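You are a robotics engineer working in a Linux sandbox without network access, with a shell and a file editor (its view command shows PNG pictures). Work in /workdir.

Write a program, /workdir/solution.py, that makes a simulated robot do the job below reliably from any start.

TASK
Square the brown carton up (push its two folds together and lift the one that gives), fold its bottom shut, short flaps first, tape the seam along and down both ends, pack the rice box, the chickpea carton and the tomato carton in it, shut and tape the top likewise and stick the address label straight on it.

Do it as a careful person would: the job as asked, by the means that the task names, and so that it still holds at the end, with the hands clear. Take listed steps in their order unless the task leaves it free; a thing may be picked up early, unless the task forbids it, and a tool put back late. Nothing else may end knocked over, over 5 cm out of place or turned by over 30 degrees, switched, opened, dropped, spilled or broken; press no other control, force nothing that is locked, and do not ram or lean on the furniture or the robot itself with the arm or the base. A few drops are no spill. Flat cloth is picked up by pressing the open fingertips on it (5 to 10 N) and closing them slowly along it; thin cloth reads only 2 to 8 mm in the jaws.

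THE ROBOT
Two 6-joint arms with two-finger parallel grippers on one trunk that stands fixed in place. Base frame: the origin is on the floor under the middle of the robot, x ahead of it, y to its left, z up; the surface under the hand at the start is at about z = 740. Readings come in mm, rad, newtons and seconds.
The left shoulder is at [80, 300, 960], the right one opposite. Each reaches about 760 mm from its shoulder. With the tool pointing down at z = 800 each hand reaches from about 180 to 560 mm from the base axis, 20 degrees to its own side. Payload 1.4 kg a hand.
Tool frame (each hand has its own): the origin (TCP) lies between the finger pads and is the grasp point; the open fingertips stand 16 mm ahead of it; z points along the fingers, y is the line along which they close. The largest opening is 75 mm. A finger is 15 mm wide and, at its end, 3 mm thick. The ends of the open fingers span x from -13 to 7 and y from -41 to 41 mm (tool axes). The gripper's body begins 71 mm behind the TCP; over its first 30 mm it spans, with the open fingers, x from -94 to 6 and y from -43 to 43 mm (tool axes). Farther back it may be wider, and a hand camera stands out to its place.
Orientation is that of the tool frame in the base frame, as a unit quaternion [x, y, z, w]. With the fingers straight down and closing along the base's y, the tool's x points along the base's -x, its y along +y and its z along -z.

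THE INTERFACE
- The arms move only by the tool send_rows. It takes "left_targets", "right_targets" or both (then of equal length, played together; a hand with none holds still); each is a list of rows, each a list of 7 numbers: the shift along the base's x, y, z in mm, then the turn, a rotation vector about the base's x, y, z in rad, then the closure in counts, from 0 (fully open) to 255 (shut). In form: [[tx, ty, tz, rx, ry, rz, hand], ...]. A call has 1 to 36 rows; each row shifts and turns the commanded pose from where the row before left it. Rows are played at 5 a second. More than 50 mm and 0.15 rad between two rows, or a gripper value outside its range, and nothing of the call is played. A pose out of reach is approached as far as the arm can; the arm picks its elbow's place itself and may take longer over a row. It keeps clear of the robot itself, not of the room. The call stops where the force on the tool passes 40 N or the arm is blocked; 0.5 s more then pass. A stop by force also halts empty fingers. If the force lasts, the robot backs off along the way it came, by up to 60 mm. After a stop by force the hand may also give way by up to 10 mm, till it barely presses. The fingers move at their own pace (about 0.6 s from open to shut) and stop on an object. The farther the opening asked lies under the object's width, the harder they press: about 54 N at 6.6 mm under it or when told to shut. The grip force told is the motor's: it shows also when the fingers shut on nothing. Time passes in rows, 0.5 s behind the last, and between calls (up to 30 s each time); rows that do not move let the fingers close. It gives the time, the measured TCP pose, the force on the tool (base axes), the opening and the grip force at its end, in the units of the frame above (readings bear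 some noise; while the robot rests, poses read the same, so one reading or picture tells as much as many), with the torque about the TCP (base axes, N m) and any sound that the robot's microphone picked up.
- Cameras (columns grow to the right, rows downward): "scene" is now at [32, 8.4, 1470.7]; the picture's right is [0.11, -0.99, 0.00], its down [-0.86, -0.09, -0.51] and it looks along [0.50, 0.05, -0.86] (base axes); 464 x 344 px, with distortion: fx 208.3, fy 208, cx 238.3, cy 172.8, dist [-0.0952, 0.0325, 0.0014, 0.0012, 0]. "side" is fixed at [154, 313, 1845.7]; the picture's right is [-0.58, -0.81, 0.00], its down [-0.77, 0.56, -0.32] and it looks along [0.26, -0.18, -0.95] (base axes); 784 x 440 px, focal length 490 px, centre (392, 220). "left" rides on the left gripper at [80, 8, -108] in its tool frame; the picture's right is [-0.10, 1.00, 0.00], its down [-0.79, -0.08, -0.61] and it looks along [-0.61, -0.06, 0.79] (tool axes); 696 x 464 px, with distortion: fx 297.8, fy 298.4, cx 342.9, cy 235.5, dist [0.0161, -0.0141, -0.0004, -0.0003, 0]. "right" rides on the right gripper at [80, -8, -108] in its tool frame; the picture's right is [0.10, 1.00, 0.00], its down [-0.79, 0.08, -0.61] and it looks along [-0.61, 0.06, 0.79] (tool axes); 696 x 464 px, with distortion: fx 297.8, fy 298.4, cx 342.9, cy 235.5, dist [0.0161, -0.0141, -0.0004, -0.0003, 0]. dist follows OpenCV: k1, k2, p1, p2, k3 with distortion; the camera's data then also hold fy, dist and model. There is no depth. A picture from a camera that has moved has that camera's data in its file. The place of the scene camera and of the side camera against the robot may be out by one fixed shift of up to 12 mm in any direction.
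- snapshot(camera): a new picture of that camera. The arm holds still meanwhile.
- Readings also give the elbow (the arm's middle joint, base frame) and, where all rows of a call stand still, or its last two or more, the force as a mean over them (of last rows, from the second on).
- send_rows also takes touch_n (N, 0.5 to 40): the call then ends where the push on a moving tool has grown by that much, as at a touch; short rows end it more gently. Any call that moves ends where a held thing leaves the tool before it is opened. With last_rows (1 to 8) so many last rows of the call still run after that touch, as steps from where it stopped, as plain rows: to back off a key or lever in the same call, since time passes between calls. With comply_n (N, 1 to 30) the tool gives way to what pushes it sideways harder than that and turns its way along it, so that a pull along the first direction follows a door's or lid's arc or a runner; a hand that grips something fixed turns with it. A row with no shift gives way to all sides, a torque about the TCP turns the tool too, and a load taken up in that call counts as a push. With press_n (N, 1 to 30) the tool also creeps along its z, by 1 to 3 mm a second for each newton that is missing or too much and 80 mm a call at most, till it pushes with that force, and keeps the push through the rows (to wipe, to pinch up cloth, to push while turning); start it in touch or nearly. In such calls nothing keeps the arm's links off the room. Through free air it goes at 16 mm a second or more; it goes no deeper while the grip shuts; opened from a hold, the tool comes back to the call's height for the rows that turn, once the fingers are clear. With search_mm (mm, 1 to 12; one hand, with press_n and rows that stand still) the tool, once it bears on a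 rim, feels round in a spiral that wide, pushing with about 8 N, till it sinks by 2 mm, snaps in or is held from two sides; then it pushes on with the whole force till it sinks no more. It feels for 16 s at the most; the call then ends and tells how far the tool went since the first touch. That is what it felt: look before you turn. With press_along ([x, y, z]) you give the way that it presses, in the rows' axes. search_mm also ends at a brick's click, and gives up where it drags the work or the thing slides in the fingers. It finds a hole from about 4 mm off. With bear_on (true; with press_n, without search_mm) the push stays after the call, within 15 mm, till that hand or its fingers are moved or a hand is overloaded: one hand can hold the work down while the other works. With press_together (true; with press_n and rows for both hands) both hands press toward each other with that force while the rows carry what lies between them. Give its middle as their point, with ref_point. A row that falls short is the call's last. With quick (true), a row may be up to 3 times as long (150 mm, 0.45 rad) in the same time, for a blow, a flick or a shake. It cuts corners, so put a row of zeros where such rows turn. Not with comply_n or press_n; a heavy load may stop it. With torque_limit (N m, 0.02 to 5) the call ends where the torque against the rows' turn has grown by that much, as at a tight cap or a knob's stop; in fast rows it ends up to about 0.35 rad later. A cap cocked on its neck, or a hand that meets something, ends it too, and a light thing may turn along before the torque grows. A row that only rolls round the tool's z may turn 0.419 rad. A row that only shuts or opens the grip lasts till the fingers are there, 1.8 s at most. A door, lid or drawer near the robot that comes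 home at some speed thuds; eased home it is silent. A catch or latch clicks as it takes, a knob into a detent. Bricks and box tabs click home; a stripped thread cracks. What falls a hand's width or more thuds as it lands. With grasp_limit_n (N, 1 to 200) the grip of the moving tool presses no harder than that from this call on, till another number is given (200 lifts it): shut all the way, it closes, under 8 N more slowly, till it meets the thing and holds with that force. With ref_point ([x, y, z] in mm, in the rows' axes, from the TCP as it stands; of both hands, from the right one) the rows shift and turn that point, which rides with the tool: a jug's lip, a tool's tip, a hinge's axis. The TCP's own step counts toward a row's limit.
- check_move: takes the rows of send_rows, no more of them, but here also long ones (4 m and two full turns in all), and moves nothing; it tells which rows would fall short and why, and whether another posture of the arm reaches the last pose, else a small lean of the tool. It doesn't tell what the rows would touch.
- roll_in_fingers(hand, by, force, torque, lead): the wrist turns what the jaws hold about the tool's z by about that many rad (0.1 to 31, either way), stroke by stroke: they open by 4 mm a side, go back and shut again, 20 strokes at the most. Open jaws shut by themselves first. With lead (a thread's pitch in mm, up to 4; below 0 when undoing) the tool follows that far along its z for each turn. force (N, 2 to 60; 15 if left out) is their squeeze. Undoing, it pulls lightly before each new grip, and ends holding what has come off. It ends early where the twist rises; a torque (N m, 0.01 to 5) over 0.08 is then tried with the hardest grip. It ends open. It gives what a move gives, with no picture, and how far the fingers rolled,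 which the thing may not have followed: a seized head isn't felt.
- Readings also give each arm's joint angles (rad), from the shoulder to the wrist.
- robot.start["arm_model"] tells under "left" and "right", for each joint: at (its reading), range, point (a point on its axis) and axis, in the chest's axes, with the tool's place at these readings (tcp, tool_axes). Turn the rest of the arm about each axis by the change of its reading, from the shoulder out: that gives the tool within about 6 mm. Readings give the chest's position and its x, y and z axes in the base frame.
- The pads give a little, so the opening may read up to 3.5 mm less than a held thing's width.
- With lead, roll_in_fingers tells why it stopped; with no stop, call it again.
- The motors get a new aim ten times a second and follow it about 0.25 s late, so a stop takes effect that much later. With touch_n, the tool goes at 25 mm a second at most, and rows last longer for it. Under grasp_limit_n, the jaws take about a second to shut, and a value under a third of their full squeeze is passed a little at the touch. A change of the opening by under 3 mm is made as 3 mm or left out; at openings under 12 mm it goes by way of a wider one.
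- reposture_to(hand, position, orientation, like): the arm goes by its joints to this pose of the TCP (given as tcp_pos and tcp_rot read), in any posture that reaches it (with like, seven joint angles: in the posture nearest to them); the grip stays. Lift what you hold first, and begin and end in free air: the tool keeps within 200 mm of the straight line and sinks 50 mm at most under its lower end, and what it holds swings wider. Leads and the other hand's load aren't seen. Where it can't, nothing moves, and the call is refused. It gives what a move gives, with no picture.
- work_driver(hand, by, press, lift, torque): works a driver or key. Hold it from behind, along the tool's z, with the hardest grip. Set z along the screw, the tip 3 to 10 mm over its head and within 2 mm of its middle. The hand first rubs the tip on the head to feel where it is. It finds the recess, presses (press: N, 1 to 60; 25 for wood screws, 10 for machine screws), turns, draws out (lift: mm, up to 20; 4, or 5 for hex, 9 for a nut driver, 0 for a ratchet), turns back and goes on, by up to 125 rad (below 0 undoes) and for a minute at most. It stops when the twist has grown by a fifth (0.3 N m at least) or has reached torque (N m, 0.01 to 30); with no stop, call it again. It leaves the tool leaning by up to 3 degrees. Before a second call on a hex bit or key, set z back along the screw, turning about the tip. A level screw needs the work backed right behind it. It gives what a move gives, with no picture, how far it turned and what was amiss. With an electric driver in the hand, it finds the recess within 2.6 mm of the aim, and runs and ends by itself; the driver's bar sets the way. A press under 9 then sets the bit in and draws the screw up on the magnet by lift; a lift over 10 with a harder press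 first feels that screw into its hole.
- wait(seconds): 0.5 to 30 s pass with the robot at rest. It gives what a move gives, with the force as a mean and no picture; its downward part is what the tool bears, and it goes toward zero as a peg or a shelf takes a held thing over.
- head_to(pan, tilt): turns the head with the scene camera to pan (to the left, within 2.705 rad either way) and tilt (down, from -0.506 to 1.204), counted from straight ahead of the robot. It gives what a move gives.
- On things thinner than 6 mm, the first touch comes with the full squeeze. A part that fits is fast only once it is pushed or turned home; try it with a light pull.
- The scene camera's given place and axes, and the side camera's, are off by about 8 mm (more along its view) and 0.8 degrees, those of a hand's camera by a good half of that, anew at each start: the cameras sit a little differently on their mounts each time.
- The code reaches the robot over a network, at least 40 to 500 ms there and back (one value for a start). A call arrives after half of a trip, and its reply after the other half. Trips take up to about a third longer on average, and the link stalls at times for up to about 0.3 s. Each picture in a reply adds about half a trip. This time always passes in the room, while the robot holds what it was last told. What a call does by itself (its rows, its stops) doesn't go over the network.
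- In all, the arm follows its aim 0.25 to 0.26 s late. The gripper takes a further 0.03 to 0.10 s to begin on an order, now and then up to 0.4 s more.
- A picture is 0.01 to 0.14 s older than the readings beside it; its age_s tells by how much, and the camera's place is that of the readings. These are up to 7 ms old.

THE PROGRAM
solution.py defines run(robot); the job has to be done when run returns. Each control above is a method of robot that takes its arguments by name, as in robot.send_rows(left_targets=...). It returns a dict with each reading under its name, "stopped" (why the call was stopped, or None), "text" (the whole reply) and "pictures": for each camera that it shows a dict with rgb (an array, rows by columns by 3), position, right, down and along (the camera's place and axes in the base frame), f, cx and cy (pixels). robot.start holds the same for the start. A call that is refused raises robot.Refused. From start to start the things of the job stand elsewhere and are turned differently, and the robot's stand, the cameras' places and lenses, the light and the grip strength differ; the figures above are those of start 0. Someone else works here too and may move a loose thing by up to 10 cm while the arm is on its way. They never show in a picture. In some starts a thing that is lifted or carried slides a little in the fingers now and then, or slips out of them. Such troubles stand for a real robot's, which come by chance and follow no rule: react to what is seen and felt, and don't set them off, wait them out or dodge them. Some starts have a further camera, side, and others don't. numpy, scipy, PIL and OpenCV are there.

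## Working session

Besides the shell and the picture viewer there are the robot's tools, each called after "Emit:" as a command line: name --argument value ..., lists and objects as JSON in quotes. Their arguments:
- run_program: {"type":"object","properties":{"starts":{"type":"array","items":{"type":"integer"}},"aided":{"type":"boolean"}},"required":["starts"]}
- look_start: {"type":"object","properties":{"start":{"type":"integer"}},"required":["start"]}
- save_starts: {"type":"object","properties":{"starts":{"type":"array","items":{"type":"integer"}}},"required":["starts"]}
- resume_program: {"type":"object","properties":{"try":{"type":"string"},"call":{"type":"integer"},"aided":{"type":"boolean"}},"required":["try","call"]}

Start 0 reads:
clock: 0.0
left_tcp_pos: [257.3, 299.8, 984.8]
left_tcp_rot: [0.001, 1.0, 0.002, -0.002]
left_ft_force: [-0.4, -0.3, 0.7]
left_ft_torque: [0.04, -0.01, -0.03]
left_opening: 74.9
left_gripper_force: 0.1
left_joint angles: [0.003, -0.115, 0.0, 1.915, 1.344, 1.574, 0.002]
left_elbow: [50.0, 299.8, 1222.0]
right_tcp_pos: [273.4, 3.6, 959.7]
right_tcp_rot: [-0.001, 1.0, 0.003, 0.0]
right_ft_force: [0.1, 0.1, 0.5]
right_ft_torque: [-0.04, -0.02, -0.03]
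right_opening: 74.9
right_gripper_force: 0.1
right_joint angles: [0.866, 0.492, 0.0, 1.29, 1.356, 1.567, 0.864]
right_elbow: [154.0, -189.9, 1192.9]
chest position: [0.1, -0.1, 960.0]
chest axes: [[1.0, 0.0, 0.0], [0.0, 1.0, 0.0], [0.0, 0.0, 1.0]]
head pan, tilt: [0.106, 1.04]
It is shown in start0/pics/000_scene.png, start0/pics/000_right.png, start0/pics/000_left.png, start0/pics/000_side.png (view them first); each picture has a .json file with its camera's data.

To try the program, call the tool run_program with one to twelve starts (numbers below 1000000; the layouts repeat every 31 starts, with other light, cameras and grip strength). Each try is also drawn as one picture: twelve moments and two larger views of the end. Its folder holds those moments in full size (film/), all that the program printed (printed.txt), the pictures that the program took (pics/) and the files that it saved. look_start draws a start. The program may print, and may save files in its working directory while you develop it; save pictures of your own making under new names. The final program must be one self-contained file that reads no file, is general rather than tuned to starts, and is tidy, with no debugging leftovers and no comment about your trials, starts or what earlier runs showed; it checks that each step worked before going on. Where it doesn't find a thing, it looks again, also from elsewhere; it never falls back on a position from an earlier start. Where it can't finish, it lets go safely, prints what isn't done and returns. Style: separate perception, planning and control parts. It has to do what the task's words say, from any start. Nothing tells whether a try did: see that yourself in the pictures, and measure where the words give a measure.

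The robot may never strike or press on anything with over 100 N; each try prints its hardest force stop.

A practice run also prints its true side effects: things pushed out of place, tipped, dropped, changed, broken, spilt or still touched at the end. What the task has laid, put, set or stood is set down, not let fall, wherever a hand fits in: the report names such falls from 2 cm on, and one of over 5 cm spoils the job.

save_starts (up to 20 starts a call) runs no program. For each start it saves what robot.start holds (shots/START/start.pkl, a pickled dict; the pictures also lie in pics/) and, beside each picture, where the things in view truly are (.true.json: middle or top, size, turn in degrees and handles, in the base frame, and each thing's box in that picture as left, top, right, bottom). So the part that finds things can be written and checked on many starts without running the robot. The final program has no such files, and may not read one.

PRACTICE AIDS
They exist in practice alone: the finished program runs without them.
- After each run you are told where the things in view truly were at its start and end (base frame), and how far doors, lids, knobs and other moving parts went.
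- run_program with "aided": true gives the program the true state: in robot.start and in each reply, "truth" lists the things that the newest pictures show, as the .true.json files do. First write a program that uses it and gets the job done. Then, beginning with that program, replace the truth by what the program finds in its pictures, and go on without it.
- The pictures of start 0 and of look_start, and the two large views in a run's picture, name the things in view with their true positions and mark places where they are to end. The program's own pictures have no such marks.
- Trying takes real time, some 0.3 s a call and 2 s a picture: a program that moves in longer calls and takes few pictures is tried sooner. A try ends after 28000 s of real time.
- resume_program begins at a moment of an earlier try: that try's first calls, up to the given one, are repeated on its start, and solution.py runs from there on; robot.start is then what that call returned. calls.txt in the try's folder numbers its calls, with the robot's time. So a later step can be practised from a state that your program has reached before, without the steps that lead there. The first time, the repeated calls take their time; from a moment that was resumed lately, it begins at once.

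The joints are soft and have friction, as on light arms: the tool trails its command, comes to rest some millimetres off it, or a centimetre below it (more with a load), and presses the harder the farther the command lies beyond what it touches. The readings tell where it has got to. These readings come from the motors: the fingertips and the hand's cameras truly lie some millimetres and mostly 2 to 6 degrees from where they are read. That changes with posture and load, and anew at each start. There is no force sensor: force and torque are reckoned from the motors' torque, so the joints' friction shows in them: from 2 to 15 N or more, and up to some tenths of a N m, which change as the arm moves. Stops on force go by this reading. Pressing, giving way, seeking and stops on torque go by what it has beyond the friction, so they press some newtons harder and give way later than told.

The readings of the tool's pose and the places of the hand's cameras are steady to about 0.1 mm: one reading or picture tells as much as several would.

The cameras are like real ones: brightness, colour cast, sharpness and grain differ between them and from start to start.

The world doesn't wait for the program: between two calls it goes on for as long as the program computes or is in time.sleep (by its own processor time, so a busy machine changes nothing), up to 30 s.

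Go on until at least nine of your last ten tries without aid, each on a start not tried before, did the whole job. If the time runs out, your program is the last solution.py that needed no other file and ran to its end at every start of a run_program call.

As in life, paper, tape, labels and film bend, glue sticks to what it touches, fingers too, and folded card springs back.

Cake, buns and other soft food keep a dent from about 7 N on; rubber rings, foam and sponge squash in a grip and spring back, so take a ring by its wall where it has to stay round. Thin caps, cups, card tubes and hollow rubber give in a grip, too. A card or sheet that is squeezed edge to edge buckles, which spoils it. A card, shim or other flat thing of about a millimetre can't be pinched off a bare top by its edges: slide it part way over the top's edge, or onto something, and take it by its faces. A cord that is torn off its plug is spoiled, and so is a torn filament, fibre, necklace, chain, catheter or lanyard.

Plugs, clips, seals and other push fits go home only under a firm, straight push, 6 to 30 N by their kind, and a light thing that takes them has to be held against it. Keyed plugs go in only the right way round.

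```bash
cd /workdir; ls -laR . | head -50; nproc; free -g; python3 -c "import numpy, scipy, cv2, PIL; print(numpy.__version__, scipy.__version__, cv2.__version__, PIL.__version__)"; python3 --version
```

```text
.:
total 16
drwxr-xr-x  4 agent agent 4096 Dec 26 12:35 .
drwxr-xr-x 22 root  root  4096 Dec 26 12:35 ..
drwxr-xr-x  2 agent agent 4096 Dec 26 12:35 pics
drwxr-xr-x  3 agent agent 4096 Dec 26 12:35 start0

./pics:
total 8
drwxr-xr-x 2 agent agent 4096 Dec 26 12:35 .
drwxr-xr-x 4 agent agent 4096 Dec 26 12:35 ..

./start0:
total 12
drwxr-xr-x 3 agent agent 4096 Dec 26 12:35 .
drwxr-xr-x 4 agent agent 4096 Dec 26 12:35 ..
drwxr-xr-x 2 agent agent 4096 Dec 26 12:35 pics

./start0/pics:
total 1560
drwxr-xr-x 2 agent agent   4096 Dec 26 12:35 .
drwxr-xr-x 3 agent agent   4096 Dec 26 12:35 ..
-rw-r--r-- 1 agent agent    275 Jan  1  1970 000_left.json
-rw-r--r-- 1 agent agent 392278 Jan  1  1970 000_left.png
-rw-r--r-- 1 agent agent    273 Jan  1  1970 000_right.json
-rw-r--r-- 1 agent agent 472059 Jan  1  1970 000_right.png
-rw-r--r-- 1 agent agent    271 Jan  1  1970 000_scene.json
-rw-r--r-- 1 agent agent 209893 Jan  1  1970 000_scene.png
-rw-r--r-- 1 agent agent    194 Jan  1  1970 000_side.json
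-rw-r--r-- 1 agent agent 489337 Jan  1  1970 000_side.png
2
               total        used        free      shared  buff/cache   available
Mem:               3           0           3           0           0           3
Swap:              0           0           0
2.3.5 1.16.1 4.12.0 12.3.0
Python 3.13.15
```

View /workdir/start0/pics/000_scene.png

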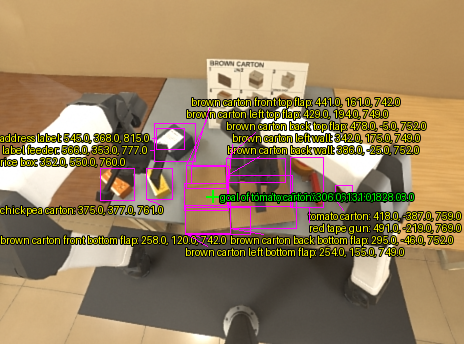

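View /workdir/start0/pics/000_side.png

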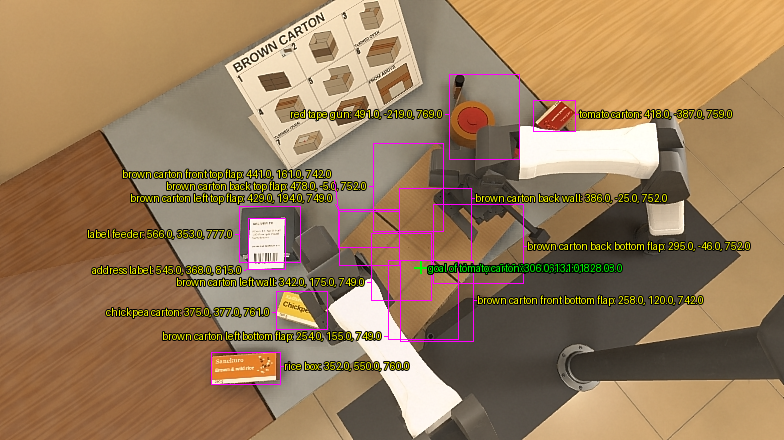

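View /workdir/start0/pics/000_left.png

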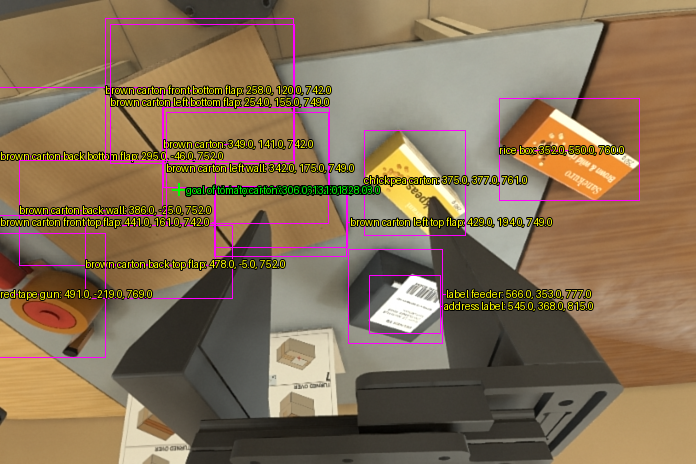

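View /workdir/start0/pics/000_right.png

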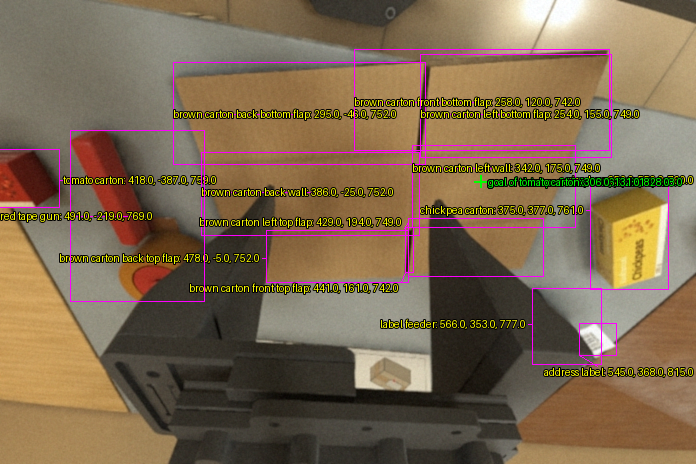

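Emit:
save_starts --starts '[0,1,2,3,4,5,6,7,8,9,10,11,12,13,14,15,16,17,18,19]'

```text
shots/0: start.pkl, pics/000_scene.true.json, pics/000_right.true.json, pics/000_left.true.json, pics/000_side.true.json
shots/1: start.pkl, pics/000_scene.true.json, pics/000_right.true.json, pics/000_left.true.json, pics/000_side.true.json
shots/2: start.pkl, pics/000_scene.true.json, pics/000_right.true.json, pics/000_left.true.json, pics/000_side.true.json
shots/3: start.pkl, pics/000_scene.true.json, pics/000_right.true.json, pics/000_left.true.json, pics/000_side.true.json
shots/4: start.pkl, pics/000_scene.true.json, pics/000_right.true.json, pics/000_left.true.json, pics/000_side.true.json
shots/5: start.pkl, pics/000_scene.true.json, pics/000_right.true.json, pics/000_left.true.json, pics/000_side.true.json
shots/6: start.pkl, pics/000_scene.true.json, pics/000_right.true.json, pics/000_left.true.json, pics/000_side.true.json
shots/7: start.pkl, pics/000_scene.true.json, pics/000_right.true.json, pics/000_left.true.json, pics/000_side.true.json
shots/8: start.pkl, pics/000_scene.true.json, pics/000_right.true.json, pics/000_left.true.json, pics/000_side.true.json
shots/9: start.pkl, pics/000_scene.true.json, pics/000_right.true.json, pics/000_left.true.json, pics/000_side.true.json
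shots/10: start.pkl, pics/000_scene.true.json, pics/000_right.true.json, pics/000_left.true.json, pics/000_side.true.json
shots/11: start.pkl, pics/000_scene.true.json, pics/000_right.true.json, pics/000_left.true.json, pics/000_side.true.json
shots/12: start.pkl, pics/000_scene.true.json, pics/000_right.true.json, pics/000_left.true.json, pics/000_side.true.json
shots/13: start.pkl, pics/000_scene.true.json, pics/000_right.true.json, pics/000_left.true.json, pics/000_side.true.json
shots/14: start.pkl, pics/000_scene.true.json, pics/000_right.true.json, pics/000_left.true.json, pics/000_side.true.json
shots/15: start.pkl, pics/000_scene.true.json, pics/000_right.true.json, pics/000_left.true.json, pics/000_side.true.json
shots/16: start.pkl, pics/000_scene.true.json, pics/000_right.true.json, pics/000_left.true.json, pics/000_side.true.json
shots/17: start.pkl, pics/000_scene.true.json, pics/000_right.true.json, pics/000_left.true.json, pics/000_side.true.json
shots/18: start.pkl, pics/000_scene.true.json, pics/000_right.true.json, pics/000_left.true.json, pics/000_side.true.json
shots/19: start.pkl, pics/000_scene.true.json, pics/000_right.true.json, pics/000_left.true.json, pics/000_side.true.json
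```

```bash
cd /workdir; cat start0/pics/*.json; ls -R shots | head -40
```

```text
{"position": [178.0, 307.3, 1093.5], "right": [0.098, 0.9951, 0.0026], "down": [0.7886, -0.0792, 0.6097], "along": [0.607, -0.0577, -0.7926], "f": 297.8, "cx": 342.9, "cy": 235.5, "fy": 298.4, "dist": [0.0161, -0.0141, -0.0004, -0.0003, 0], "model": "radial", "age_s": 0.102}{"position": [193.0, -4.8, 1067.8], "right": [-0.1004, 0.995, 0.0048], "down": [0.7869, 0.0764, 0.6124], "along": [0.6089, 0.0653, -0.7906], "f": 297.8, "cx": 342.9, "cy": 235.5, "fy": 298.4, "dist": [0.0161, -0.0141, -0.0004, -0.0003, 0], "model": "radial", "age_s": 0.13}{"position": [32.0, 8.4, 1470.7], "right": [0.1068, -0.9943, 0.0], "down": [-0.8574, -0.0921, -0.5064], "along": [0.5035, 0.0541, -0.8623], "f": 208.3, "cx": 238.3, "cy": 172.8, "fy": 208.0, "dist": [-0.0952, 0.0325, 0.0014, 0.0012, 0], "model": "radial", "age_s": 0.105}{"position": [154.0, 313.0, 1845.7], "right": [-0.585, -0.811, 0.0], "down": [-0.7697, 0.5552, -0.315], "along": [0.2555, -0.1843, -0.9491], "f": 490.0, "cx": 392.0, "cy": 220.0, "age_s": 0.118}shots:
0
1
10
11
12
13
14
15
16
17
18
19
2
3
4
5
6
7
8
9

shots/0:
pics
start.pkl

shots/0/pics:
000_left.json
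000_left.png
000_left.true.json
000_right.json
000_right.png
000_right.true.json
000_scene.json
000_scene.png
000_scene.true.json
000_side.json
000_side.png
000_side.true.json
```

Emit:
save_starts --starts '[20,21,22,23,24,25,26,27,28,29,30]'

```text
shots/20: start.pkl, pics/000_scene.true.json, pics/000_right.true.json, pics/000_left.true.json, pics/000_side.true.json
shots/21: start.pkl, pics/000_scene.true.json, pics/000_right.true.json, pics/000_left.true.json, pics/000_side.true.json
shots/22: start.pkl, pics/000_scene.true.json, pics/000_right.true.json, pics/000_left.true.json, pics/000_side.true.json
shots/23: start.pkl, pics/000_scene.true.json, pics/000_right.true.json, pics/000_left.true.json, pics/000_side.true.json
shots/24: start.pkl, pics/000_scene.true.json, pics/000_right.true.json, pics/000_left.true.json, pics/000_side.true.json
shots/25: start.pkl, pics/000_scene.true.json, pics/000_right.true.json, pics/000_left.true.json, pics/000_side.true.json
shots/26: start.pkl, pics/000_scene.true.json, pics/000_right.true.json, pics/000_left.true.json, pics/000_side.true.json
shots/27: start.pkl, pics/000_scene.true.json, pics/000_right.true.json, pics/000_left.true.json, pics/000_side.true.json
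shots/28: start.pkl, pics/000_scene.true.json, pics/000_right.true.json, pics/000_left.true.json, pics/000_side.true.json
shots/29: start.pkl, pics/000_scene.true.json, pics/000_right.true.json, pics/000_left.true.json, pics/000_side.true.json
shots/30: start.pkl, pics/000_scene.true.json, pics/000_right.true.json, pics/000_left.true.json, pics/000_side.true.json
```

```bash
cd /workdir; cat shots/0/pics/000_side.true.json; echo; python3 -c "
import pickle
d=pickle.load(open('shots/0/start.pkl','rb'))
for k,v in d.items():
    if k=='pictures':
        for c,p in v.items(): print(c,{a:(b if a!='rgb' else b.shape) for a,b in p.items()})
    else: print(k,repr(v))
"
```

```text
{"time_s": 0.0, "things": [{"name": "brown carton", "centre": [349.0, 141.0, 742.0], "size": [240.0, 101.0, 4.0], "yaw": -77.0, "tilt": 0, "foot_top_z": [740.0, 743.0]}, {"name": "rice box", "centre": [352.0, 550.0, 760.0], "size": [135.0, 56.0, 40.0], "yaw": -122.0, "tilt": 0, "foot_top_z": [740.0, 780.0], "box": [211, 352, 280, 384]}, {"name": "brown carton inside", "top": [306.0, 131.0, 828.0], "size": [228.0, 158.0], "yaw": -77.0}, {"name": "chickpea carton", "centre": [375.0, 377.0, 761.0], "size": [125.0, 56.0, 42.0], "yaw": -141.0, "tilt": 0, "foot_top_z": [740.0, 782.0], "box": [276, 291, 327, 329]}, {"name": "tomato carton", "centre": [418.0, -387.0, 759.0], "size": [95.0, 54.0, 38.0], "yaw": 99.0, "tilt": 0, "foot_top_z": [740.0, 778.0], "box": [533, 100, 575, 131]}, {"name": "address label", "centre": [545.0, 368.0, 815.0], "size": [76.0, 114.0, 0.0], "yaw": -123.0, "tilt": 0, "foot_top_z": [814.0, 816.0], "box": [248, 218, 285, 269]}, {"name": "brown carton back bottom flap", "centre": [295.0, -46.0, 752.0], "handles": [[269.0, -91.0, 752.0]], "moves": "turns", "axis": [0.22, -0.98, 0.0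], "pivot": [337.0, -36.0, 752.0], "now": 0.0, "shut_open": [90.0, 0.0], "box": [433, 204, 523, 283]}, {"name": "brown carton back wall", "centre": [386.0, -25.0, 752.0], "moves": "turns", "axis": [-0.98, -0.22, 0.0], "pivot": [413.0, -142.0, 750.0], "now": 178.0, "shut_open": [90.0, 0.0], "box": [399, 188, 471, 260]}, {"name": "brown carton front bottom flap", "centre": [258.0, 120.0, 742.0], "handles": [[215.0, 150.0, 742.0]], "moves": "turns", "axis": [-0.22, 0.98, 0.0], "pivot": [300.0, 129.0, 742.0], "now": 0.0, "shut_open": [90.0, 0.0], "box": [400, 260, 473, 341]}, {"name": "brown carton left bottom flap", "centre": [254.0, 155.0, 749.0], "handles": [[226.0, 121.0, 750.0]], "moves": "turns", "axis": [0.22, -0.98, 0.03], "pivot": [296.0, 165.0, 749.0], "now": 0.0, "shut_open": [90.0, 0.0], "box": [388, 260, 458, 339]}, {"name": "brown carton left wall", "centre": [342.0, 175.0, 749.0], "moves": "turns", "axis": [-0.98, -0.22, 0.0], "pivot": [360.0, 92.0, 750.0], "now": 2.0, "shut_open": [90.0, 0.0], "box": [371, 233, 431, 300]}, {"name": "brown carton back top flap", "centre": [478.0, -5.0, 752.0], "handles": [[512.0, 3.0, 752.0]], "moves": "turns", "axis": [-0.22, 0.98, 0.0], "pivot": [436.0, -14.0, 752.0], "now": 0.0, "shut_open": [90.0, 0.0], "box": [373, 143, 443, 231]}, {"name": "brown carton left top flap", "centre": [429.0, 194.0, 749.0], "handles": [[463.0, 202.0, 749.0]], "moves": "turns", "axis": [-0.22, 0.98, -0.03], "pivot": [387.0, 185.0, 749.0], "now": 0.0, "shut_open": [90.0, 0.0], "box": [339, 211, 399, 265]}, {"name": "brown carton front top flap", "centre": [441.0, 161.0, 742.0], "handles": [[475.0, 169.0, 742.0]], "moves": "turns", "axis": [0.22, -0.98, 0.0], "pivot": [399.0, 152.0, 742.0], "now": 0.0, "shut_open": [90.0, 0.0], "box": [338, 209,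 399, 247]}, {"name": "red tape gun", "centre": [491.0, -219.0, 769.0], "size": [307.0, 125.0, 58.0], "yaw": 7.0, "tilt": 0, "foot_top_z": [740.0, 798.0], "handles": [[400.0, -247.0, 769.0]], "box": [449, 74, 519, 159]}, {"name": "label feeder", "centre": [566.0, 353.0, 777.0], "size": [120.0, 118.0, 75.0], "yaw": -123.0, "tilt": 0, "foot_top_z": [740.0, 815.0], "box": [239, 206, 300, 262]}]}
stopped None
text 'clock: 0.0\nleft_tcp_pos: [257.3, 299.8, 984.8]\nleft_tcp_rot: [0.001, 1.0, 0.002, -0.002]\nleft_ft_force: [-0.4, -0.3, 0.7]\nleft_ft_torque: [0.04, -0.01, -0.03]\nleft_opening: 74.9\nleft_gripper_force: 0.1\nleft_joint angles: [0.003, -0.115, 0.0, 1.915, 1.344, 1.574, 0.002]\nleft_elbow: [50.0, 299.8, 1222.0]\nright_tcp_pos: [273.4, 3.6, 959.7]\nright_tcp_rot: [-0.001, 1.0, 0.003, 0.0]\nright_ft_force: [0.1, 0.1, 0.5]\nright_ft_torque: [-0.04, -0.02, -0.03]\nright_opening: 74.9\nright_gripper_force: 0.1\nright_joint angles: [0.866, 0.492, 0.0, 1.29, 1.356, 1.567, 0.864]\nright_elbow: [154.0, -189.9, 1192.9]\nchest position: [0.1, -0.1, 960.0]\nchest axes: [[1.0, 0.0, 0.0], [0.0, 1.0, 0.0], [0.0, 0.0, 1.0]]\nhead pan, tilt: [0.106, 1.04]'
clock 0.0
left_tcp_pos [257.3, 299.8, 984.8]
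left_tcp_rot [0.001, 1.0, 0.002, -0.002]
left_ft_force [-0.4, -0.3, 0.7]
left_ft_torque [0.04, -0.01, -0.03]
left_opening 74.9
left_gripper_force 0.1
left_joint angles [0.003, -0.115, 0.0, 1.915, 1.344, 1.574, 0.002]
left_elbow [50.0, 299.8, 1222.0]
right_tcp_pos [273.4, 3.6, 959.7]
right_tcp_rot [-0.001, 1.0, 0.003, 0.0]
right_ft_force [0.1, 0.1, 0.5]
right_ft_torque [-0.04, -0.02, -0.03]
right_opening 74.9
right_gripper_force 0.1
right_joint angles [0.866, 0.492, 0.0, 1.29, 1.356, 1.567, 0.864]
right_elbow [154.0, -189.9, 1192.9]
chest position [0.1, -0.1, 960.0]
chest axes [[1.0, 0.0, 0.0], [0.0, 1.0, 0.0], [0.0, 0.0, 1.0]]
head pan, tilt [0.106, 1.04]
scene {'position': array([  32. ,    8.4, 1470.7]), 'right': array([ 0.1068, -0.9943,  0.    ]), 'down': array([-0.8574, -0.0921, -0.5064]), 'along': array([ 0.5035,  0.0541, -0.8623]), 'f': 208.3, 'cx': 238.3, 'cy': 172.8, 'fy': 208.0, 'dist': array([-0.0952,  0.0325,  0.0014,  0.0012,  0.    ]), 'model': 'radial', 'age_s': 0.105, 'rgb': (344, 464, 3)}
right {'position': array([ 193. ,   -4.8, 1067.8]), 'right': array([-0.1004,  0.995 ,  0.0048]), 'down': array([0.7869, 0.0764, 0.6124]), 'along': array([ 0.6089,  0.0653, -0.7906]), 'f': 297.8, 'cx': 342.9, 'cy': 235.5, 'fy': 298.4, 'dist': array([ 0.0161, -0.0141, -0.0004, -0.0003,  0.    ]), 'model': 'radial', 'age_s': 0.13, 'rgb': (464, 696, 3)}
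left {'position': array([ 178. ,  307.3, 1093.5]), 'right': array([0.098 , 0.9951, 0.0026]), 'down': array([ 0.7886, -0.0792,  0.6097]), 'along': array([ 0.607 , -0.0577, -0.7926]), 'f': 297.8, 'cx': 342.9, 'cy': 235.5, 'fy': 298.4, 'dist': array([ 0.0161, -0.0141, -0.0004, -0.0003,  0.    ]), 'model': 'radial', 'age_s': 0.102, 'rgb': (464, 696, 3)}
side {'position': array([ 154. ,  313. , 1845.7]), 'right': array([-0.585, -0.811,  0.   ]), 'down': array([-0.7697,  0.5552, -0.315 ]), 'along': array([ 0.2555, -0.1843, -0.9491]), 'f': 490.0, 'cx': 392.0, 'cy': 220.0, 'age_s': 0.118, 'rgb': (440, 784, 3)}
arm_model {'left': {'at': [0.00297, -0.11502, 0.0, 1.9148, 1.3446, 1.57481, 0.00105], 'range': [[-2.58309, 3.01942], [-1.53589, 2.05949], [0.0, 0.0], [0.03491, 3.05433], [-1.53589, 1.53589], [0.03491, 3.10669], [-2.05949, 2.05949]], 'point': [[60.0, 300.0, -40.9], [80.0, 299.9, 0.0], [80.0, 299.9, 0.0], [49.7, 300.0, 262.3], [301.9, 299.3, 265.1], [341.2, 299.2, 191.0], [301.6, 299.4, 155.8]], 'axis': [[0.0, 0.0, -1.0], [0.003, 1.0, 0.0], [0.0, 0.0, 0.0], [0.003, 1.0, 0.0], [0.003, 1.0, 0.0], [1.0, -0.003, -0.0027], [0.0027, -0.0041, 1.0]], 'slides': [False, False, False, False, False, False, False], 'tcp': [257.3, 300.0, 24.9], 'tool_axes': [[-1.0, 0.0019, 0.0027], [0.002, 1.0, 0.0041], [-0.0027, 0.0041, -1.0]]}, 'right': {'at': [0.86586, 0.49236, 0.0, 1.2891, 1.35577, 1.56643, 0.86464], 'range': [[-2.58309, 3.01942], [-1.53589, 2.05949], [0.0, 0.0], [0.03491, 3.05433], [-1.53589, 1.53589], [0.03491, 3.10669], [-2.05949, 2.05949]], 'point': [[60.0, -300.0, -40.9], [72.9, -284.7, 0.0], [72.9, -284.7, 0.0], [153.8, -189.7, 232.7], [317.2, 2.3, 240.1], [343.0, 32.7, 166.3], [317.4, 2.8, 130.8]], 'axis': [[0.0, 0.0, 1.0], [-0.7617, 0.6479, 0.0], [0.0, 0.0, 0.0], [-0.7617, 0.6479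, 0.0], [-0.7617, 0.6479, 0.0], [-0.6479, -0.7617, -0.0045], [-0.0004, 0.0062, -1.0]], 'slides': [False, False, False, False, False, False, False], 'tcp': [273.3, 3.6, -0.2], 'tool_axes': [[-1.0, -0.0013, 0.0004], [-0.0013, 1.0, 0.0062], [-0.0004, 0.0062, -1.0]]}}
```

View /workdir/shots/0/pics/000_side.png

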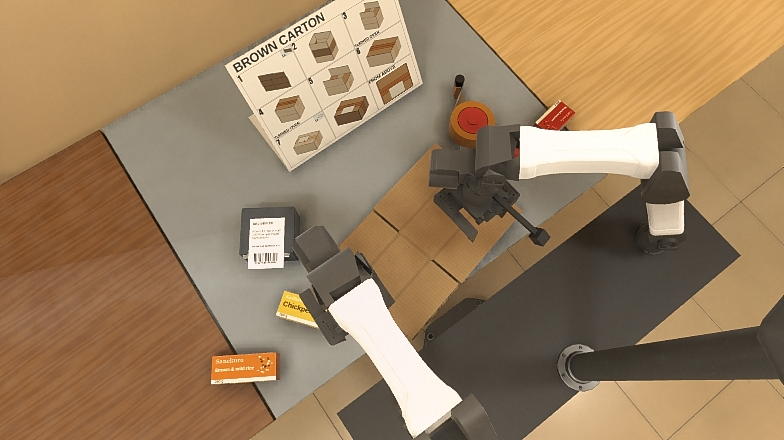

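```bash
cd /workdir; mkdir -p v; cat > tools_mont.py <<'E'
import sys, cv2, numpy as np
def mont(files, out, cols, scale=1.0, labels=None):
    ims=[]
    for i,f in enumerate(files):
        im=cv2.imread(f) if isinstance(f,str) else f
        if im is None: continue
        if scale!=1: im=cv2.resize(im,None,fx=scale,fy=scale,interpolation=cv2.INTER_AREA if scale<1 else cv2.INTER_CUBIC)
        im=im.copy()
        if labels: cv2.putText(im,str(labels[i]),(5,18),cv2.FONT_HERSHEY_SIMPLEX,0.55,(0,0,0),3); cv2.putText(im,str(labels[i]),(5,18),cv2.FONT_HERSHEY_SIMPLEX,0.55,(0,255,255),1)
        ims.append(im)
    h=max(i.shape[0] for i in ims); w=max(i.shape[1] for i in ims)
    rows=(len(ims)+cols-1)//cols
    M=np.zeros((rows*h,cols*w,3),np.uint8)
    for k,im in enumerate(ims):
        r,c=divmod(k,cols); M[r*h:r*h+im.shape[0],c*w:c*w+im.shape[1]]=im
    cv2.imwrite(out,M)
E
python3 -c "
from tools_mont import *
mont([f'shots/{i}/pics/000_scene.png' for i in range(16)],'v/a.png',4,1,list(range(16)))
mont([f'shots/{i}/pics/000_scene.png' for i in range(16,31)],'v/b.png',4,1,list(range(16,31)))
"
python3 - <<'E'
import json,glob,pickle
for i in range(31):
    T={}
    for f in glob.glob(f'/workdir/shots/{i}/pics/*.true.json'):
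        for t in json.load(open(f))['things']: T[t['name']]=t
    d=pickle.load(open(f'/workdir/shots/{i}/start.pkl','rb'))
    print(i, list(d['pictures']), d['chest position'], d['head pan, tilt'])
    print('   ', '; '.join(f"{n}: {[int(x) for x in t.get('centre',t.get('top'))]} {[int(x) for x in t['size']]} {int(t['yaw'])}" for n,t in T.items() if 'size' in t))
E
```

```text
0 ['scene', 'right', 'left', 'side'] [0.1, -0.1, 960.0] [0.106, 1.04]
    brown carton: [349, 141, 742] [240, 101, 4] -77; rice box: [352, 550, 760] [135, 56, 40] -122; brown carton inside: [306, 131, 828] [228, 158] -77; chickpea carton: [375, 377, 761] [125, 56, 42] -141; tomato carton: [418, -387, 759] [95, 54, 38] 99; address label: [545, 368, 815] [76, 114, 0] -123; red tape gun: [491, -219, 769] [307, 125, 58] 7; label feeder: [566, 353, 777] [120, 118, 75] -123
1 ['scene', 'right', 'left', 'side'] [-0.1, -0.1, 959.9] [0.084, 1.058]
    brown carton: [352, 139, 742] [240, 101, 4] -68; rice box: [414, 442, 760] [135, 56, 40] 145; brown carton inside: [311, 122, 828] [228, 158] -68; chickpea carton: [274, 347, 761] [125, 56, 42] 90; tomato carton: [396, -405, 759] [95, 54, 38] -32; address label: [552, 356, 815] [76, 114, 0] -106; label feeder: [577, 349, 777] [120, 118, 75] -106; red tape gun: [515, -240, 769] [307, 125, 58] -9
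2 ['scene', 'right', 'left', 'side'] [-0.1, -0.1, 960.0] [0.079, 1.049]
    brown carton: [475, 154, 742] [240, 101, 4] -92; rice box: [379, 538, 760] [135, 56, 40] -77; brown carton inside: [431, 155, 828] [228, 158] -92; chickpea carton: [364, 338, 761] [125, 56, 42] -162; tomato carton: [433, -401, 759] [95, 54, 38] -43; address label: [528, 469, 815] [76, 114, 0] -87; label feeder: [554, 471, 777] [120, 118, 75] -87; red tape gun: [466, -206, 769] [307, 125, 58] 2
3 ['scene', 'right', 'left', 'side'] [0.1, -0.0, 959.9] [0.094, 0.965]
    brown carton: [481, 167, 742] [240, 101, 4] -76; rice box: [457, 514, 760] [135, 56, 40] -101; brown carton inside: [438, 156, 828] [228, 158] -76; chickpea carton: [455, 362, 761] [125, 56, 42] 11; tomato carton: [554, -406, 759] [95, 54, 38] 161; address label: [583, 406, 815] [76, 114, 0] -94; red tape gun: [514, -251, 769] [307, 125, 58] 2
4 ['scene', 'right', 'left', 'side'] [0.1, -0.0, 960.0] [0.134, 1.072]
    brown carton: [465, 107, 742] [240, 101, 4] -90; rice box: [395, 490, 760] [135, 56, 40] 48; brown carton inside: [420, 107, 828] [228, 158] -90; chickpea carton: [453, 309, 761] [125, 56, 42] -15; tomato carton: [433, -404, 759] [95, 54, 38] -91; address label: [570, 358, 815] [76, 114, 0] -90; red tape gun: [494, -277, 769] [307, 125, 58] 0
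5 ['scene', 'right', 'left', 'side'] [-0.1, 0.0, 960.1] [-0.072, 1.009]
    brown carton: [442, -9, 742] [240, 101, 4] -84; rice box: [426, 395, 760] [135, 56, 40] -98; brown carton inside: [397, -14, 828] [228, 158] -84; chickpea carton: [429, 188, 761] [125, 56, 42] -163; tomato carton: [405, -550, 759] [95, 54, 38] 141; address label: [659, 227, 815] [76, 114, 0] -99
6 ['scene', 'right', 'left', 'side'] [-0.0, 0.0, 960.2] [0.042, 0.956]
    brown carton: [447, 113, 742] [240, 101, 4] -77; rice box: [458, 475, 760] [135, 56, 40] -9; brown carton inside: [404, 104, 828] [228, 158] -77; chickpea carton: [458, 344, 761] [125, 56, 42] 64; tomato carton: [505, -454, 759] [95, 54, 38] 26; address label: [680, 339, 815] [76, 114, 0] -105; label feeder: [705, 332, 777] [120, 118, 75] -105
7 ['scene', 'right', 'left', 'side'] [0.1, 0.1, 960.0] [-0.077, 1.037]
    brown carton: [425, 41, 742] [240, 101, 4] -62; rice box: [390, 379, 760] [135, 56, 40] 98; brown carton inside: [386, 20, 828] [228, 158] -62; chickpea carton: [382, 233, 761] [125, 56, 42] 11; tomato carton: [361, -480, 759] [95, 54, 38] -93; address label: [583, 266, 815] [76, 114, 0] -81; red tape gun: [543, -302, 769] [307, 125, 58] -1; label feeder: [609, 270, 777] [120, 118, 75] -81
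8 ['scene', 'right', 'left', 'side'] [-0.0, 0.0, 960.1] [0.08, 1.058]
    brown carton: [524, 119, 742] [240, 101, 4] -90; rice box: [455, 478, 760] [135, 56, 40] 22; brown carton inside: [479, 119, 828] [228, 158] -90; chickpea carton: [489, 337, 761] [125, 56, 42] -74; tomato carton: [451, -393, 759] [95, 54, 38] 164; address label: [649, 341, 815] [76, 114, 0] -67; red tape gun: [552, -242, 769] [307, 125, 58] -4
9 ['scene', 'right', 'left', 'side'] [0.0, -0.1, 960.2] [0.047, 0.937]
    brown carton: [501, 55, 742] [240, 101, 4] -85; rice box: [412, 443, 760] [135, 56, 40] -109; brown carton inside: [456, 51, 828] [228, 158] -85; chickpea carton: [510, 291, 761] [125, 56, 42] -141; tomato carton: [519, -503, 759] [95, 54, 38] -177; address label: [689, 317, 815] [76, 114, 0] -101; label feeder: [715, 312, 777] [120, 118, 75] -101; red tape gun: [583, -340, 769] [307, 125, 58] 12
10 ['scene', 'right', 'left', 'side'] [-0.1, 0.0, 959.8] [0.028, 1.026]
    brown carton: [368, 50, 742] [240, 101, 4] -87; rice box: [384, 401, 760] [135, 56, 40] -133; brown carton inside: [324, 47, 828] [228, 158] -87; chickpea carton: [351, 266, 761] [125, 56, 42] 180; tomato carton: [395, -460, 759] [95, 54, 38] -93; address label: [538, 325, 815] [76, 114, 0] -73; red tape gun: [421, -304, 769] [307, 125, 58] -7; label feeder: [563, 333, 777] [120, 118, 75] -73
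11 ['scene', 'right', 'left', 'side'] [-0.0, 0.1, 960.2] [0.052, 0.979]
    brown carton: [470, 98, 742] [240, 101, 4] -111; rice box: [381, 443, 760] [135, 56, 40] -113; brown carton inside: [428, 114, 828] [228, 158] -111; chickpea carton: [451, 305, 761] [125, 56, 42] -19; tomato carton: [362, -436, 759] [95, 54, 38] -179; address label: [592, 394, 815] [76, 114, 0] -65; red tape gun: [493, -269, 769] [307, 125, 58] -7
12 ['scene', 'right', 'left', 'side'] [-0.1, -0.1, 960.0] [-0.195, 1.056]
    brown carton: [454, 13, 742] [240, 101, 4] -95; rice box: [439, 341, 760] [135, 56, 40] -151; brown carton inside: [410, 17, 828] [228, 158] -95; chickpea carton: [449, 214, 761] [125, 56, 42] -7; tomato carton: [359, -538, 759] [95, 54, 38] -109; address label: [608, 245, 815] [76, 114, 0] -110; red tape gun: [483, -352, 769] [307, 125, 58] 6; label feeder: [633, 236, 777] [120, 118, 75] -110
13 ['scene', 'right', 'left', 'side'] [0.0, 0.0, 960.1] [-0.197, 1.18]
    brown carton: [517, 27, 742] [240, 101, 4] -90; rice box: [477, 326, 760] [135, 56, 40] -51; brown carton inside: [472, 27, 828] [228, 158] -90; chickpea carton: [527, 207, 761] [125, 56, 42] 175; tomato carton: [520, -559, 759] [95, 54, 38] 117; address label: [734, 218, 815] [76, 114, 0] -55; red tape gun: [584, -359, 769] [307, 125, 58] -11
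14 ['scene', 'right', 'left', 'side'] [0.1, -0.0, 959.9] [0.045, 1.009]
    brown carton: [457, 103, 742] [240, 101, 4] -86; rice box: [414, 457, 760] [135, 56, 40] 92; brown carton inside: [412, 100, 828] [228, 158] -86; chickpea carton: [366, 315, 761] [125, 56, 42] -6; tomato carton: [452, -457, 759] [95, 54, 38] -31; address label: [542, 345, 815] [76, 114, 0] -61; label feeder: [565, 358, 777] [120, 118, 75] -61
15 ['scene', 'right', 'left', 'side'] [0.0, -0.0, 960.0] [0.178, 0.969]
    brown carton: [518, 178, 742] [240, 101, 4] -82; rice box: [374, 452, 760] [135, 56, 40] -170; brown carton inside: [474, 171, 828] [228, 158] -82; chickpea carton: [414, 358, 761] [125, 56, 42] -6; tomato carton: [511, -324, 759] [95, 54, 38] -173; address label: [584, 454, 815] [76, 114, 0] -101; label feeder: [610, 450, 777] [120, 118, 75] -101; red tape gun: [522, -190, 769] [307, 125, 58] 8
16 ['scene', 'right', 'left', 'side'] [-0.1, 0.1, 959.8] [-0.016, 0.942]
    brown carton: [364, 56, 742] [240, 101, 4] -79; rice box: [329, 274, 760] [135, 56, 40] -136; brown carton inside: [320, 47, 828] [228, 158] -79; chickpea carton: [459, 298, 761] [125, 56, 42] 107; tomato carton: [357, -562, 759] [95, 54, 38] 72; address label: [577, 229, 815] [76, 114, 0] -101; label feeder: [603, 224, 777] [120, 118, 75] -101; red tape gun: [443, -368, 769] [307, 125, 58] -2
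17 ['scene', 'right', 'left', 'side'] [-0.0, -0.1, 960.1] [-0.148, 1.031]
    brown carton: [431, 8, 742] [240, 101, 4] -93; rice box: [438, 331, 760] [135, 56, 40] 9; brown carton inside: [386, 10, 828] [228, 158] -93; chickpea carton: [378, 179, 761] [125, 56, 42] -3; tomato carton: [423, -521, 759] [95, 54, 38] -170; address label: [618, 220, 815] [76, 114, 0] -95; red tape gun: [471, -356, 769] [307, 125, 58] 12; label feeder: [643, 218, 777] [120, 118, 75] -95
18 ['scene', 'right', 'left', 'side'] [-0.0, 0.1, 960.0] [-0.087, 0.97]
    brown carton: [407, -79, 742] [240, 101, 4] -65; rice box: [382, 315, 760] [135, 56, 40] 99; brown carton inside: [366, -98, 828] [228, 158] -65; chickpea carton: [462, 138, 761] [125, 56, 42] 8; tomato carton: [414, -560, 759] [95, 54, 38] 146; address label: [504, 272, 815] [76, 114, 0] -89; label feeder: [530, 273, 777] [120, 118, 75] -89; red tape gun: [503, -429, 769] [307, 125, 58] 1
19 ['scene', 'right', 'left', 'side'] [-0.2, 0.1, 959.9] [-0.068, 1.04]
    brown carton: [465, 7, 742] [240, 101, 4] -90; rice box: [364, 353, 760] [135, 56, 40] -29; brown carton inside: [420, 7, 828] [228, 158] -90; chickpea carton: [410, 175, 761] [125, 56, 42] 12; tomato carton: [390, -547, 759] [95, 54, 38] -129; address label: [570, 258, 815] [76, 114, 0] -90; label feeder: [596, 257, 777] [120, 118, 75] -90; red tape gun: [494, -377, 769] [307, 125, 58] 0
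20 ['scene', 'right', 'left', 'side'] [0.1, 0.1, 959.9] [-0.206, 1.04]
    brown carton: [498, -26, 742] [240, 101, 4] -85; rice box: [381, 338, 760] [135, 56, 40] 3; brown carton inside: [454, -30, 828] [228, 158] -85; chickpea carton: [424, 209, 761] [125, 56, 42] 163; tomato carton: [335, -531, 759] [95, 54, 38] 114; address label: [658, 221, 815] [76, 114, 0] -88; label feeder: [684, 222, 777] [120, 118, 75] -88; red tape gun: [556, -405, 769] [307, 125, 58] 7
21 ['scene', 'right', 'left', 'side'] [-0.0, 0.1, 960.0] [-0.19, 0.869]
    brown carton: [475, 42, 742] [240, 101, 4] -95; rice box: [429, 337, 760] [135, 56, 40] 175; brown carton inside: [431, 46, 828] [228, 158] -95; chickpea carton: [481, 252, 761] [125, 56, 42] 6; tomato carton: [356, -520, 759] [95, 54, 38] 80; address label: [635, 267, 815] [76, 114, 0] -123; red tape gun: [471, -345, 769] [307, 125, 58] -13
22 ['scene', 'right', 'left', 'side'] [0.0, -0.0, 960.0] [-0.133, 0.799]
    brown carton: [506, 90, 742] [240, 101, 4] -83; rice box: [521, 387, 760] [135, 56, 40] -166; brown carton inside: [462, 85, 828] [228, 158] -83; chickpea carton: [478, 285, 761] [125, 56, 42] 11; tomato carton: [485, -436, 759] [95, 54, 38] -102; address label: [674, 339, 815] [76, 114, 0] -94; red tape gun: [517, -261, 769] [307, 125, 58] -14
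23 ['scene', 'right', 'left', 'side'] [-0.0, -0.1, 960.1] [-0.112, 1.016]
    brown carton: [438, 2, 742] [240, 101, 4] -90; rice box: [480, 380, 760] [135, 56, 40] -14; brown carton inside: [394, 2, 828] [228, 158] -90; chickpea carton: [414, 197, 761] [125, 56, 42] -1; tomato carton: [440, -492, 759] [95, 54, 38] -17; address label: [639, 257, 815] [76, 114, 0] -129; label feeder: [659, 241, 777] [120, 118, 75] -129
24 ['scene', 'right', 'left', 'side'] [-0.1, 0.0, 959.9] [0.007, 1.018]
    brown carton: [442, 89, 742] [240, 101, 4] -84; rice box: [411, 440, 760] [135, 56, 40] -60; brown carton inside: [397, 84, 828] [228, 158] -84; chickpea carton: [384, 294, 761] [125, 56, 42] 23; tomato carton: [401, -453, 759] [95, 54, 38] 43; address label: [606, 314, 815] [76, 114, 0] -94; label feeder: [632, 312, 777] [120, 118, 75] -94; red tape gun: [542, -264, 769] [307, 125, 58] -5
25 ['scene', 'right', 'left', 'side'] [-0.0, 0.0, 960.0] [-0.014, 1.084]
    brown carton: [415, 57, 742] [240, 101, 4] -90; rice box: [338, 437, 760] [135, 56, 40] 72; brown carton inside: [370, 57, 828] [228, 158] -90; chickpea carton: [383, 301, 761] [125, 56, 42] 18; tomato carton: [363, -470, 759] [95, 54, 38] -106; address label: [520, 308, 815] [76, 114, 0] -90; label feeder: [546, 307, 777] [120, 118, 75] -90; red tape gun: [444, -327, 769] [307, 125, 58] 0
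26 ['scene', 'right', 'left', 'side'] [0.2, 0.1, 960.0] [-0.052, 0.935]
    brown carton: [423, 56, 742] [240, 101, 4] -82; rice box: [349, 397, 760] [135, 56, 40] 175; brown carton inside: [378, 50, 828] [228, 158] -82; chickpea carton: [351, 290, 761] [125, 56, 42] 156; tomato carton: [335, -463, 759] [95, 54, 38] -138; address label: [564, 332, 815] [76, 114, 0] -73; red tape gun: [408, -299, 769] [307, 125, 58] 2
27 ['scene', 'right', 'left', 'side'] [0.1, -0.0, 960.0] [-0.141, 0.927]
    brown carton: [445, 70, 742] [240, 101, 4] -96; rice box: [494, 433, 760] [135, 56, 40] -75; brown carton inside: [400, 74, 828] [228, 158] -96; chickpea carton: [436, 277, 761] [125, 56, 42] -101; tomato carton: [357, -454, 759] [95, 54, 38] -117; address label: [571, 268, 815] [76, 114, 0] -101; red tape gun: [500, -306, 769] [307, 125, 58] -1
28 ['scene', 'right', 'left', 'side'] [-0.2, 0.2, 959.9] [0.017, 0.97]
    brown carton: [483, 121, 742] [240, 101, 4] -84; rice box: [471, 448, 760] [135, 56, 40] -110; brown carton inside: [439, 117, 828] [228, 158] -84; chickpea carton: [430, 322, 761] [125, 56, 42] 8; tomato carton: [459, -484, 759] [95, 54, 38] 90; address label: [669, 275, 815] [76, 114, 0] -60; label feeder: [691, 288, 777] [120, 118, 75] -60
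29 ['scene', 'right', 'left', 'side'] [-0.0, -0.1, 959.9] [-0.099, 0.796]
    rice box: [481, 478, 760] [135, 56, 40] -51; brown carton inside: [470, 107, 828] [228, 158] -90; chickpea carton: [492, 279, 761] [125, 56, 42] -161; tomato carton: [499, -459, 759] [95, 54, 38] 177; address label: [620, 358, 815] [76, 114, 0] -90; red tape gun: [544, -277, 769] [307, 125, 58] 0
30 ['scene', 'right', 'left', 'side'] [0.1, -0.0, 959.8] [-0.183, 1.145]
    brown carton: [406, -41, 742] [240, 101, 4] -91; rice box: [463, 277, 760] [135, 56, 40] -21; brown carton inside: [362, -40, 828] [228, 158] -91; chickpea carton: [488, 154, 761] [125, 56, 42] 158; tomato carton: [375, -556, 759] [95, 54, 38] -50; address label: [629, 171, 815] [76, 114, 0] -93; red tape gun: [481, -393, 769] [307, 125, 58] -11
```

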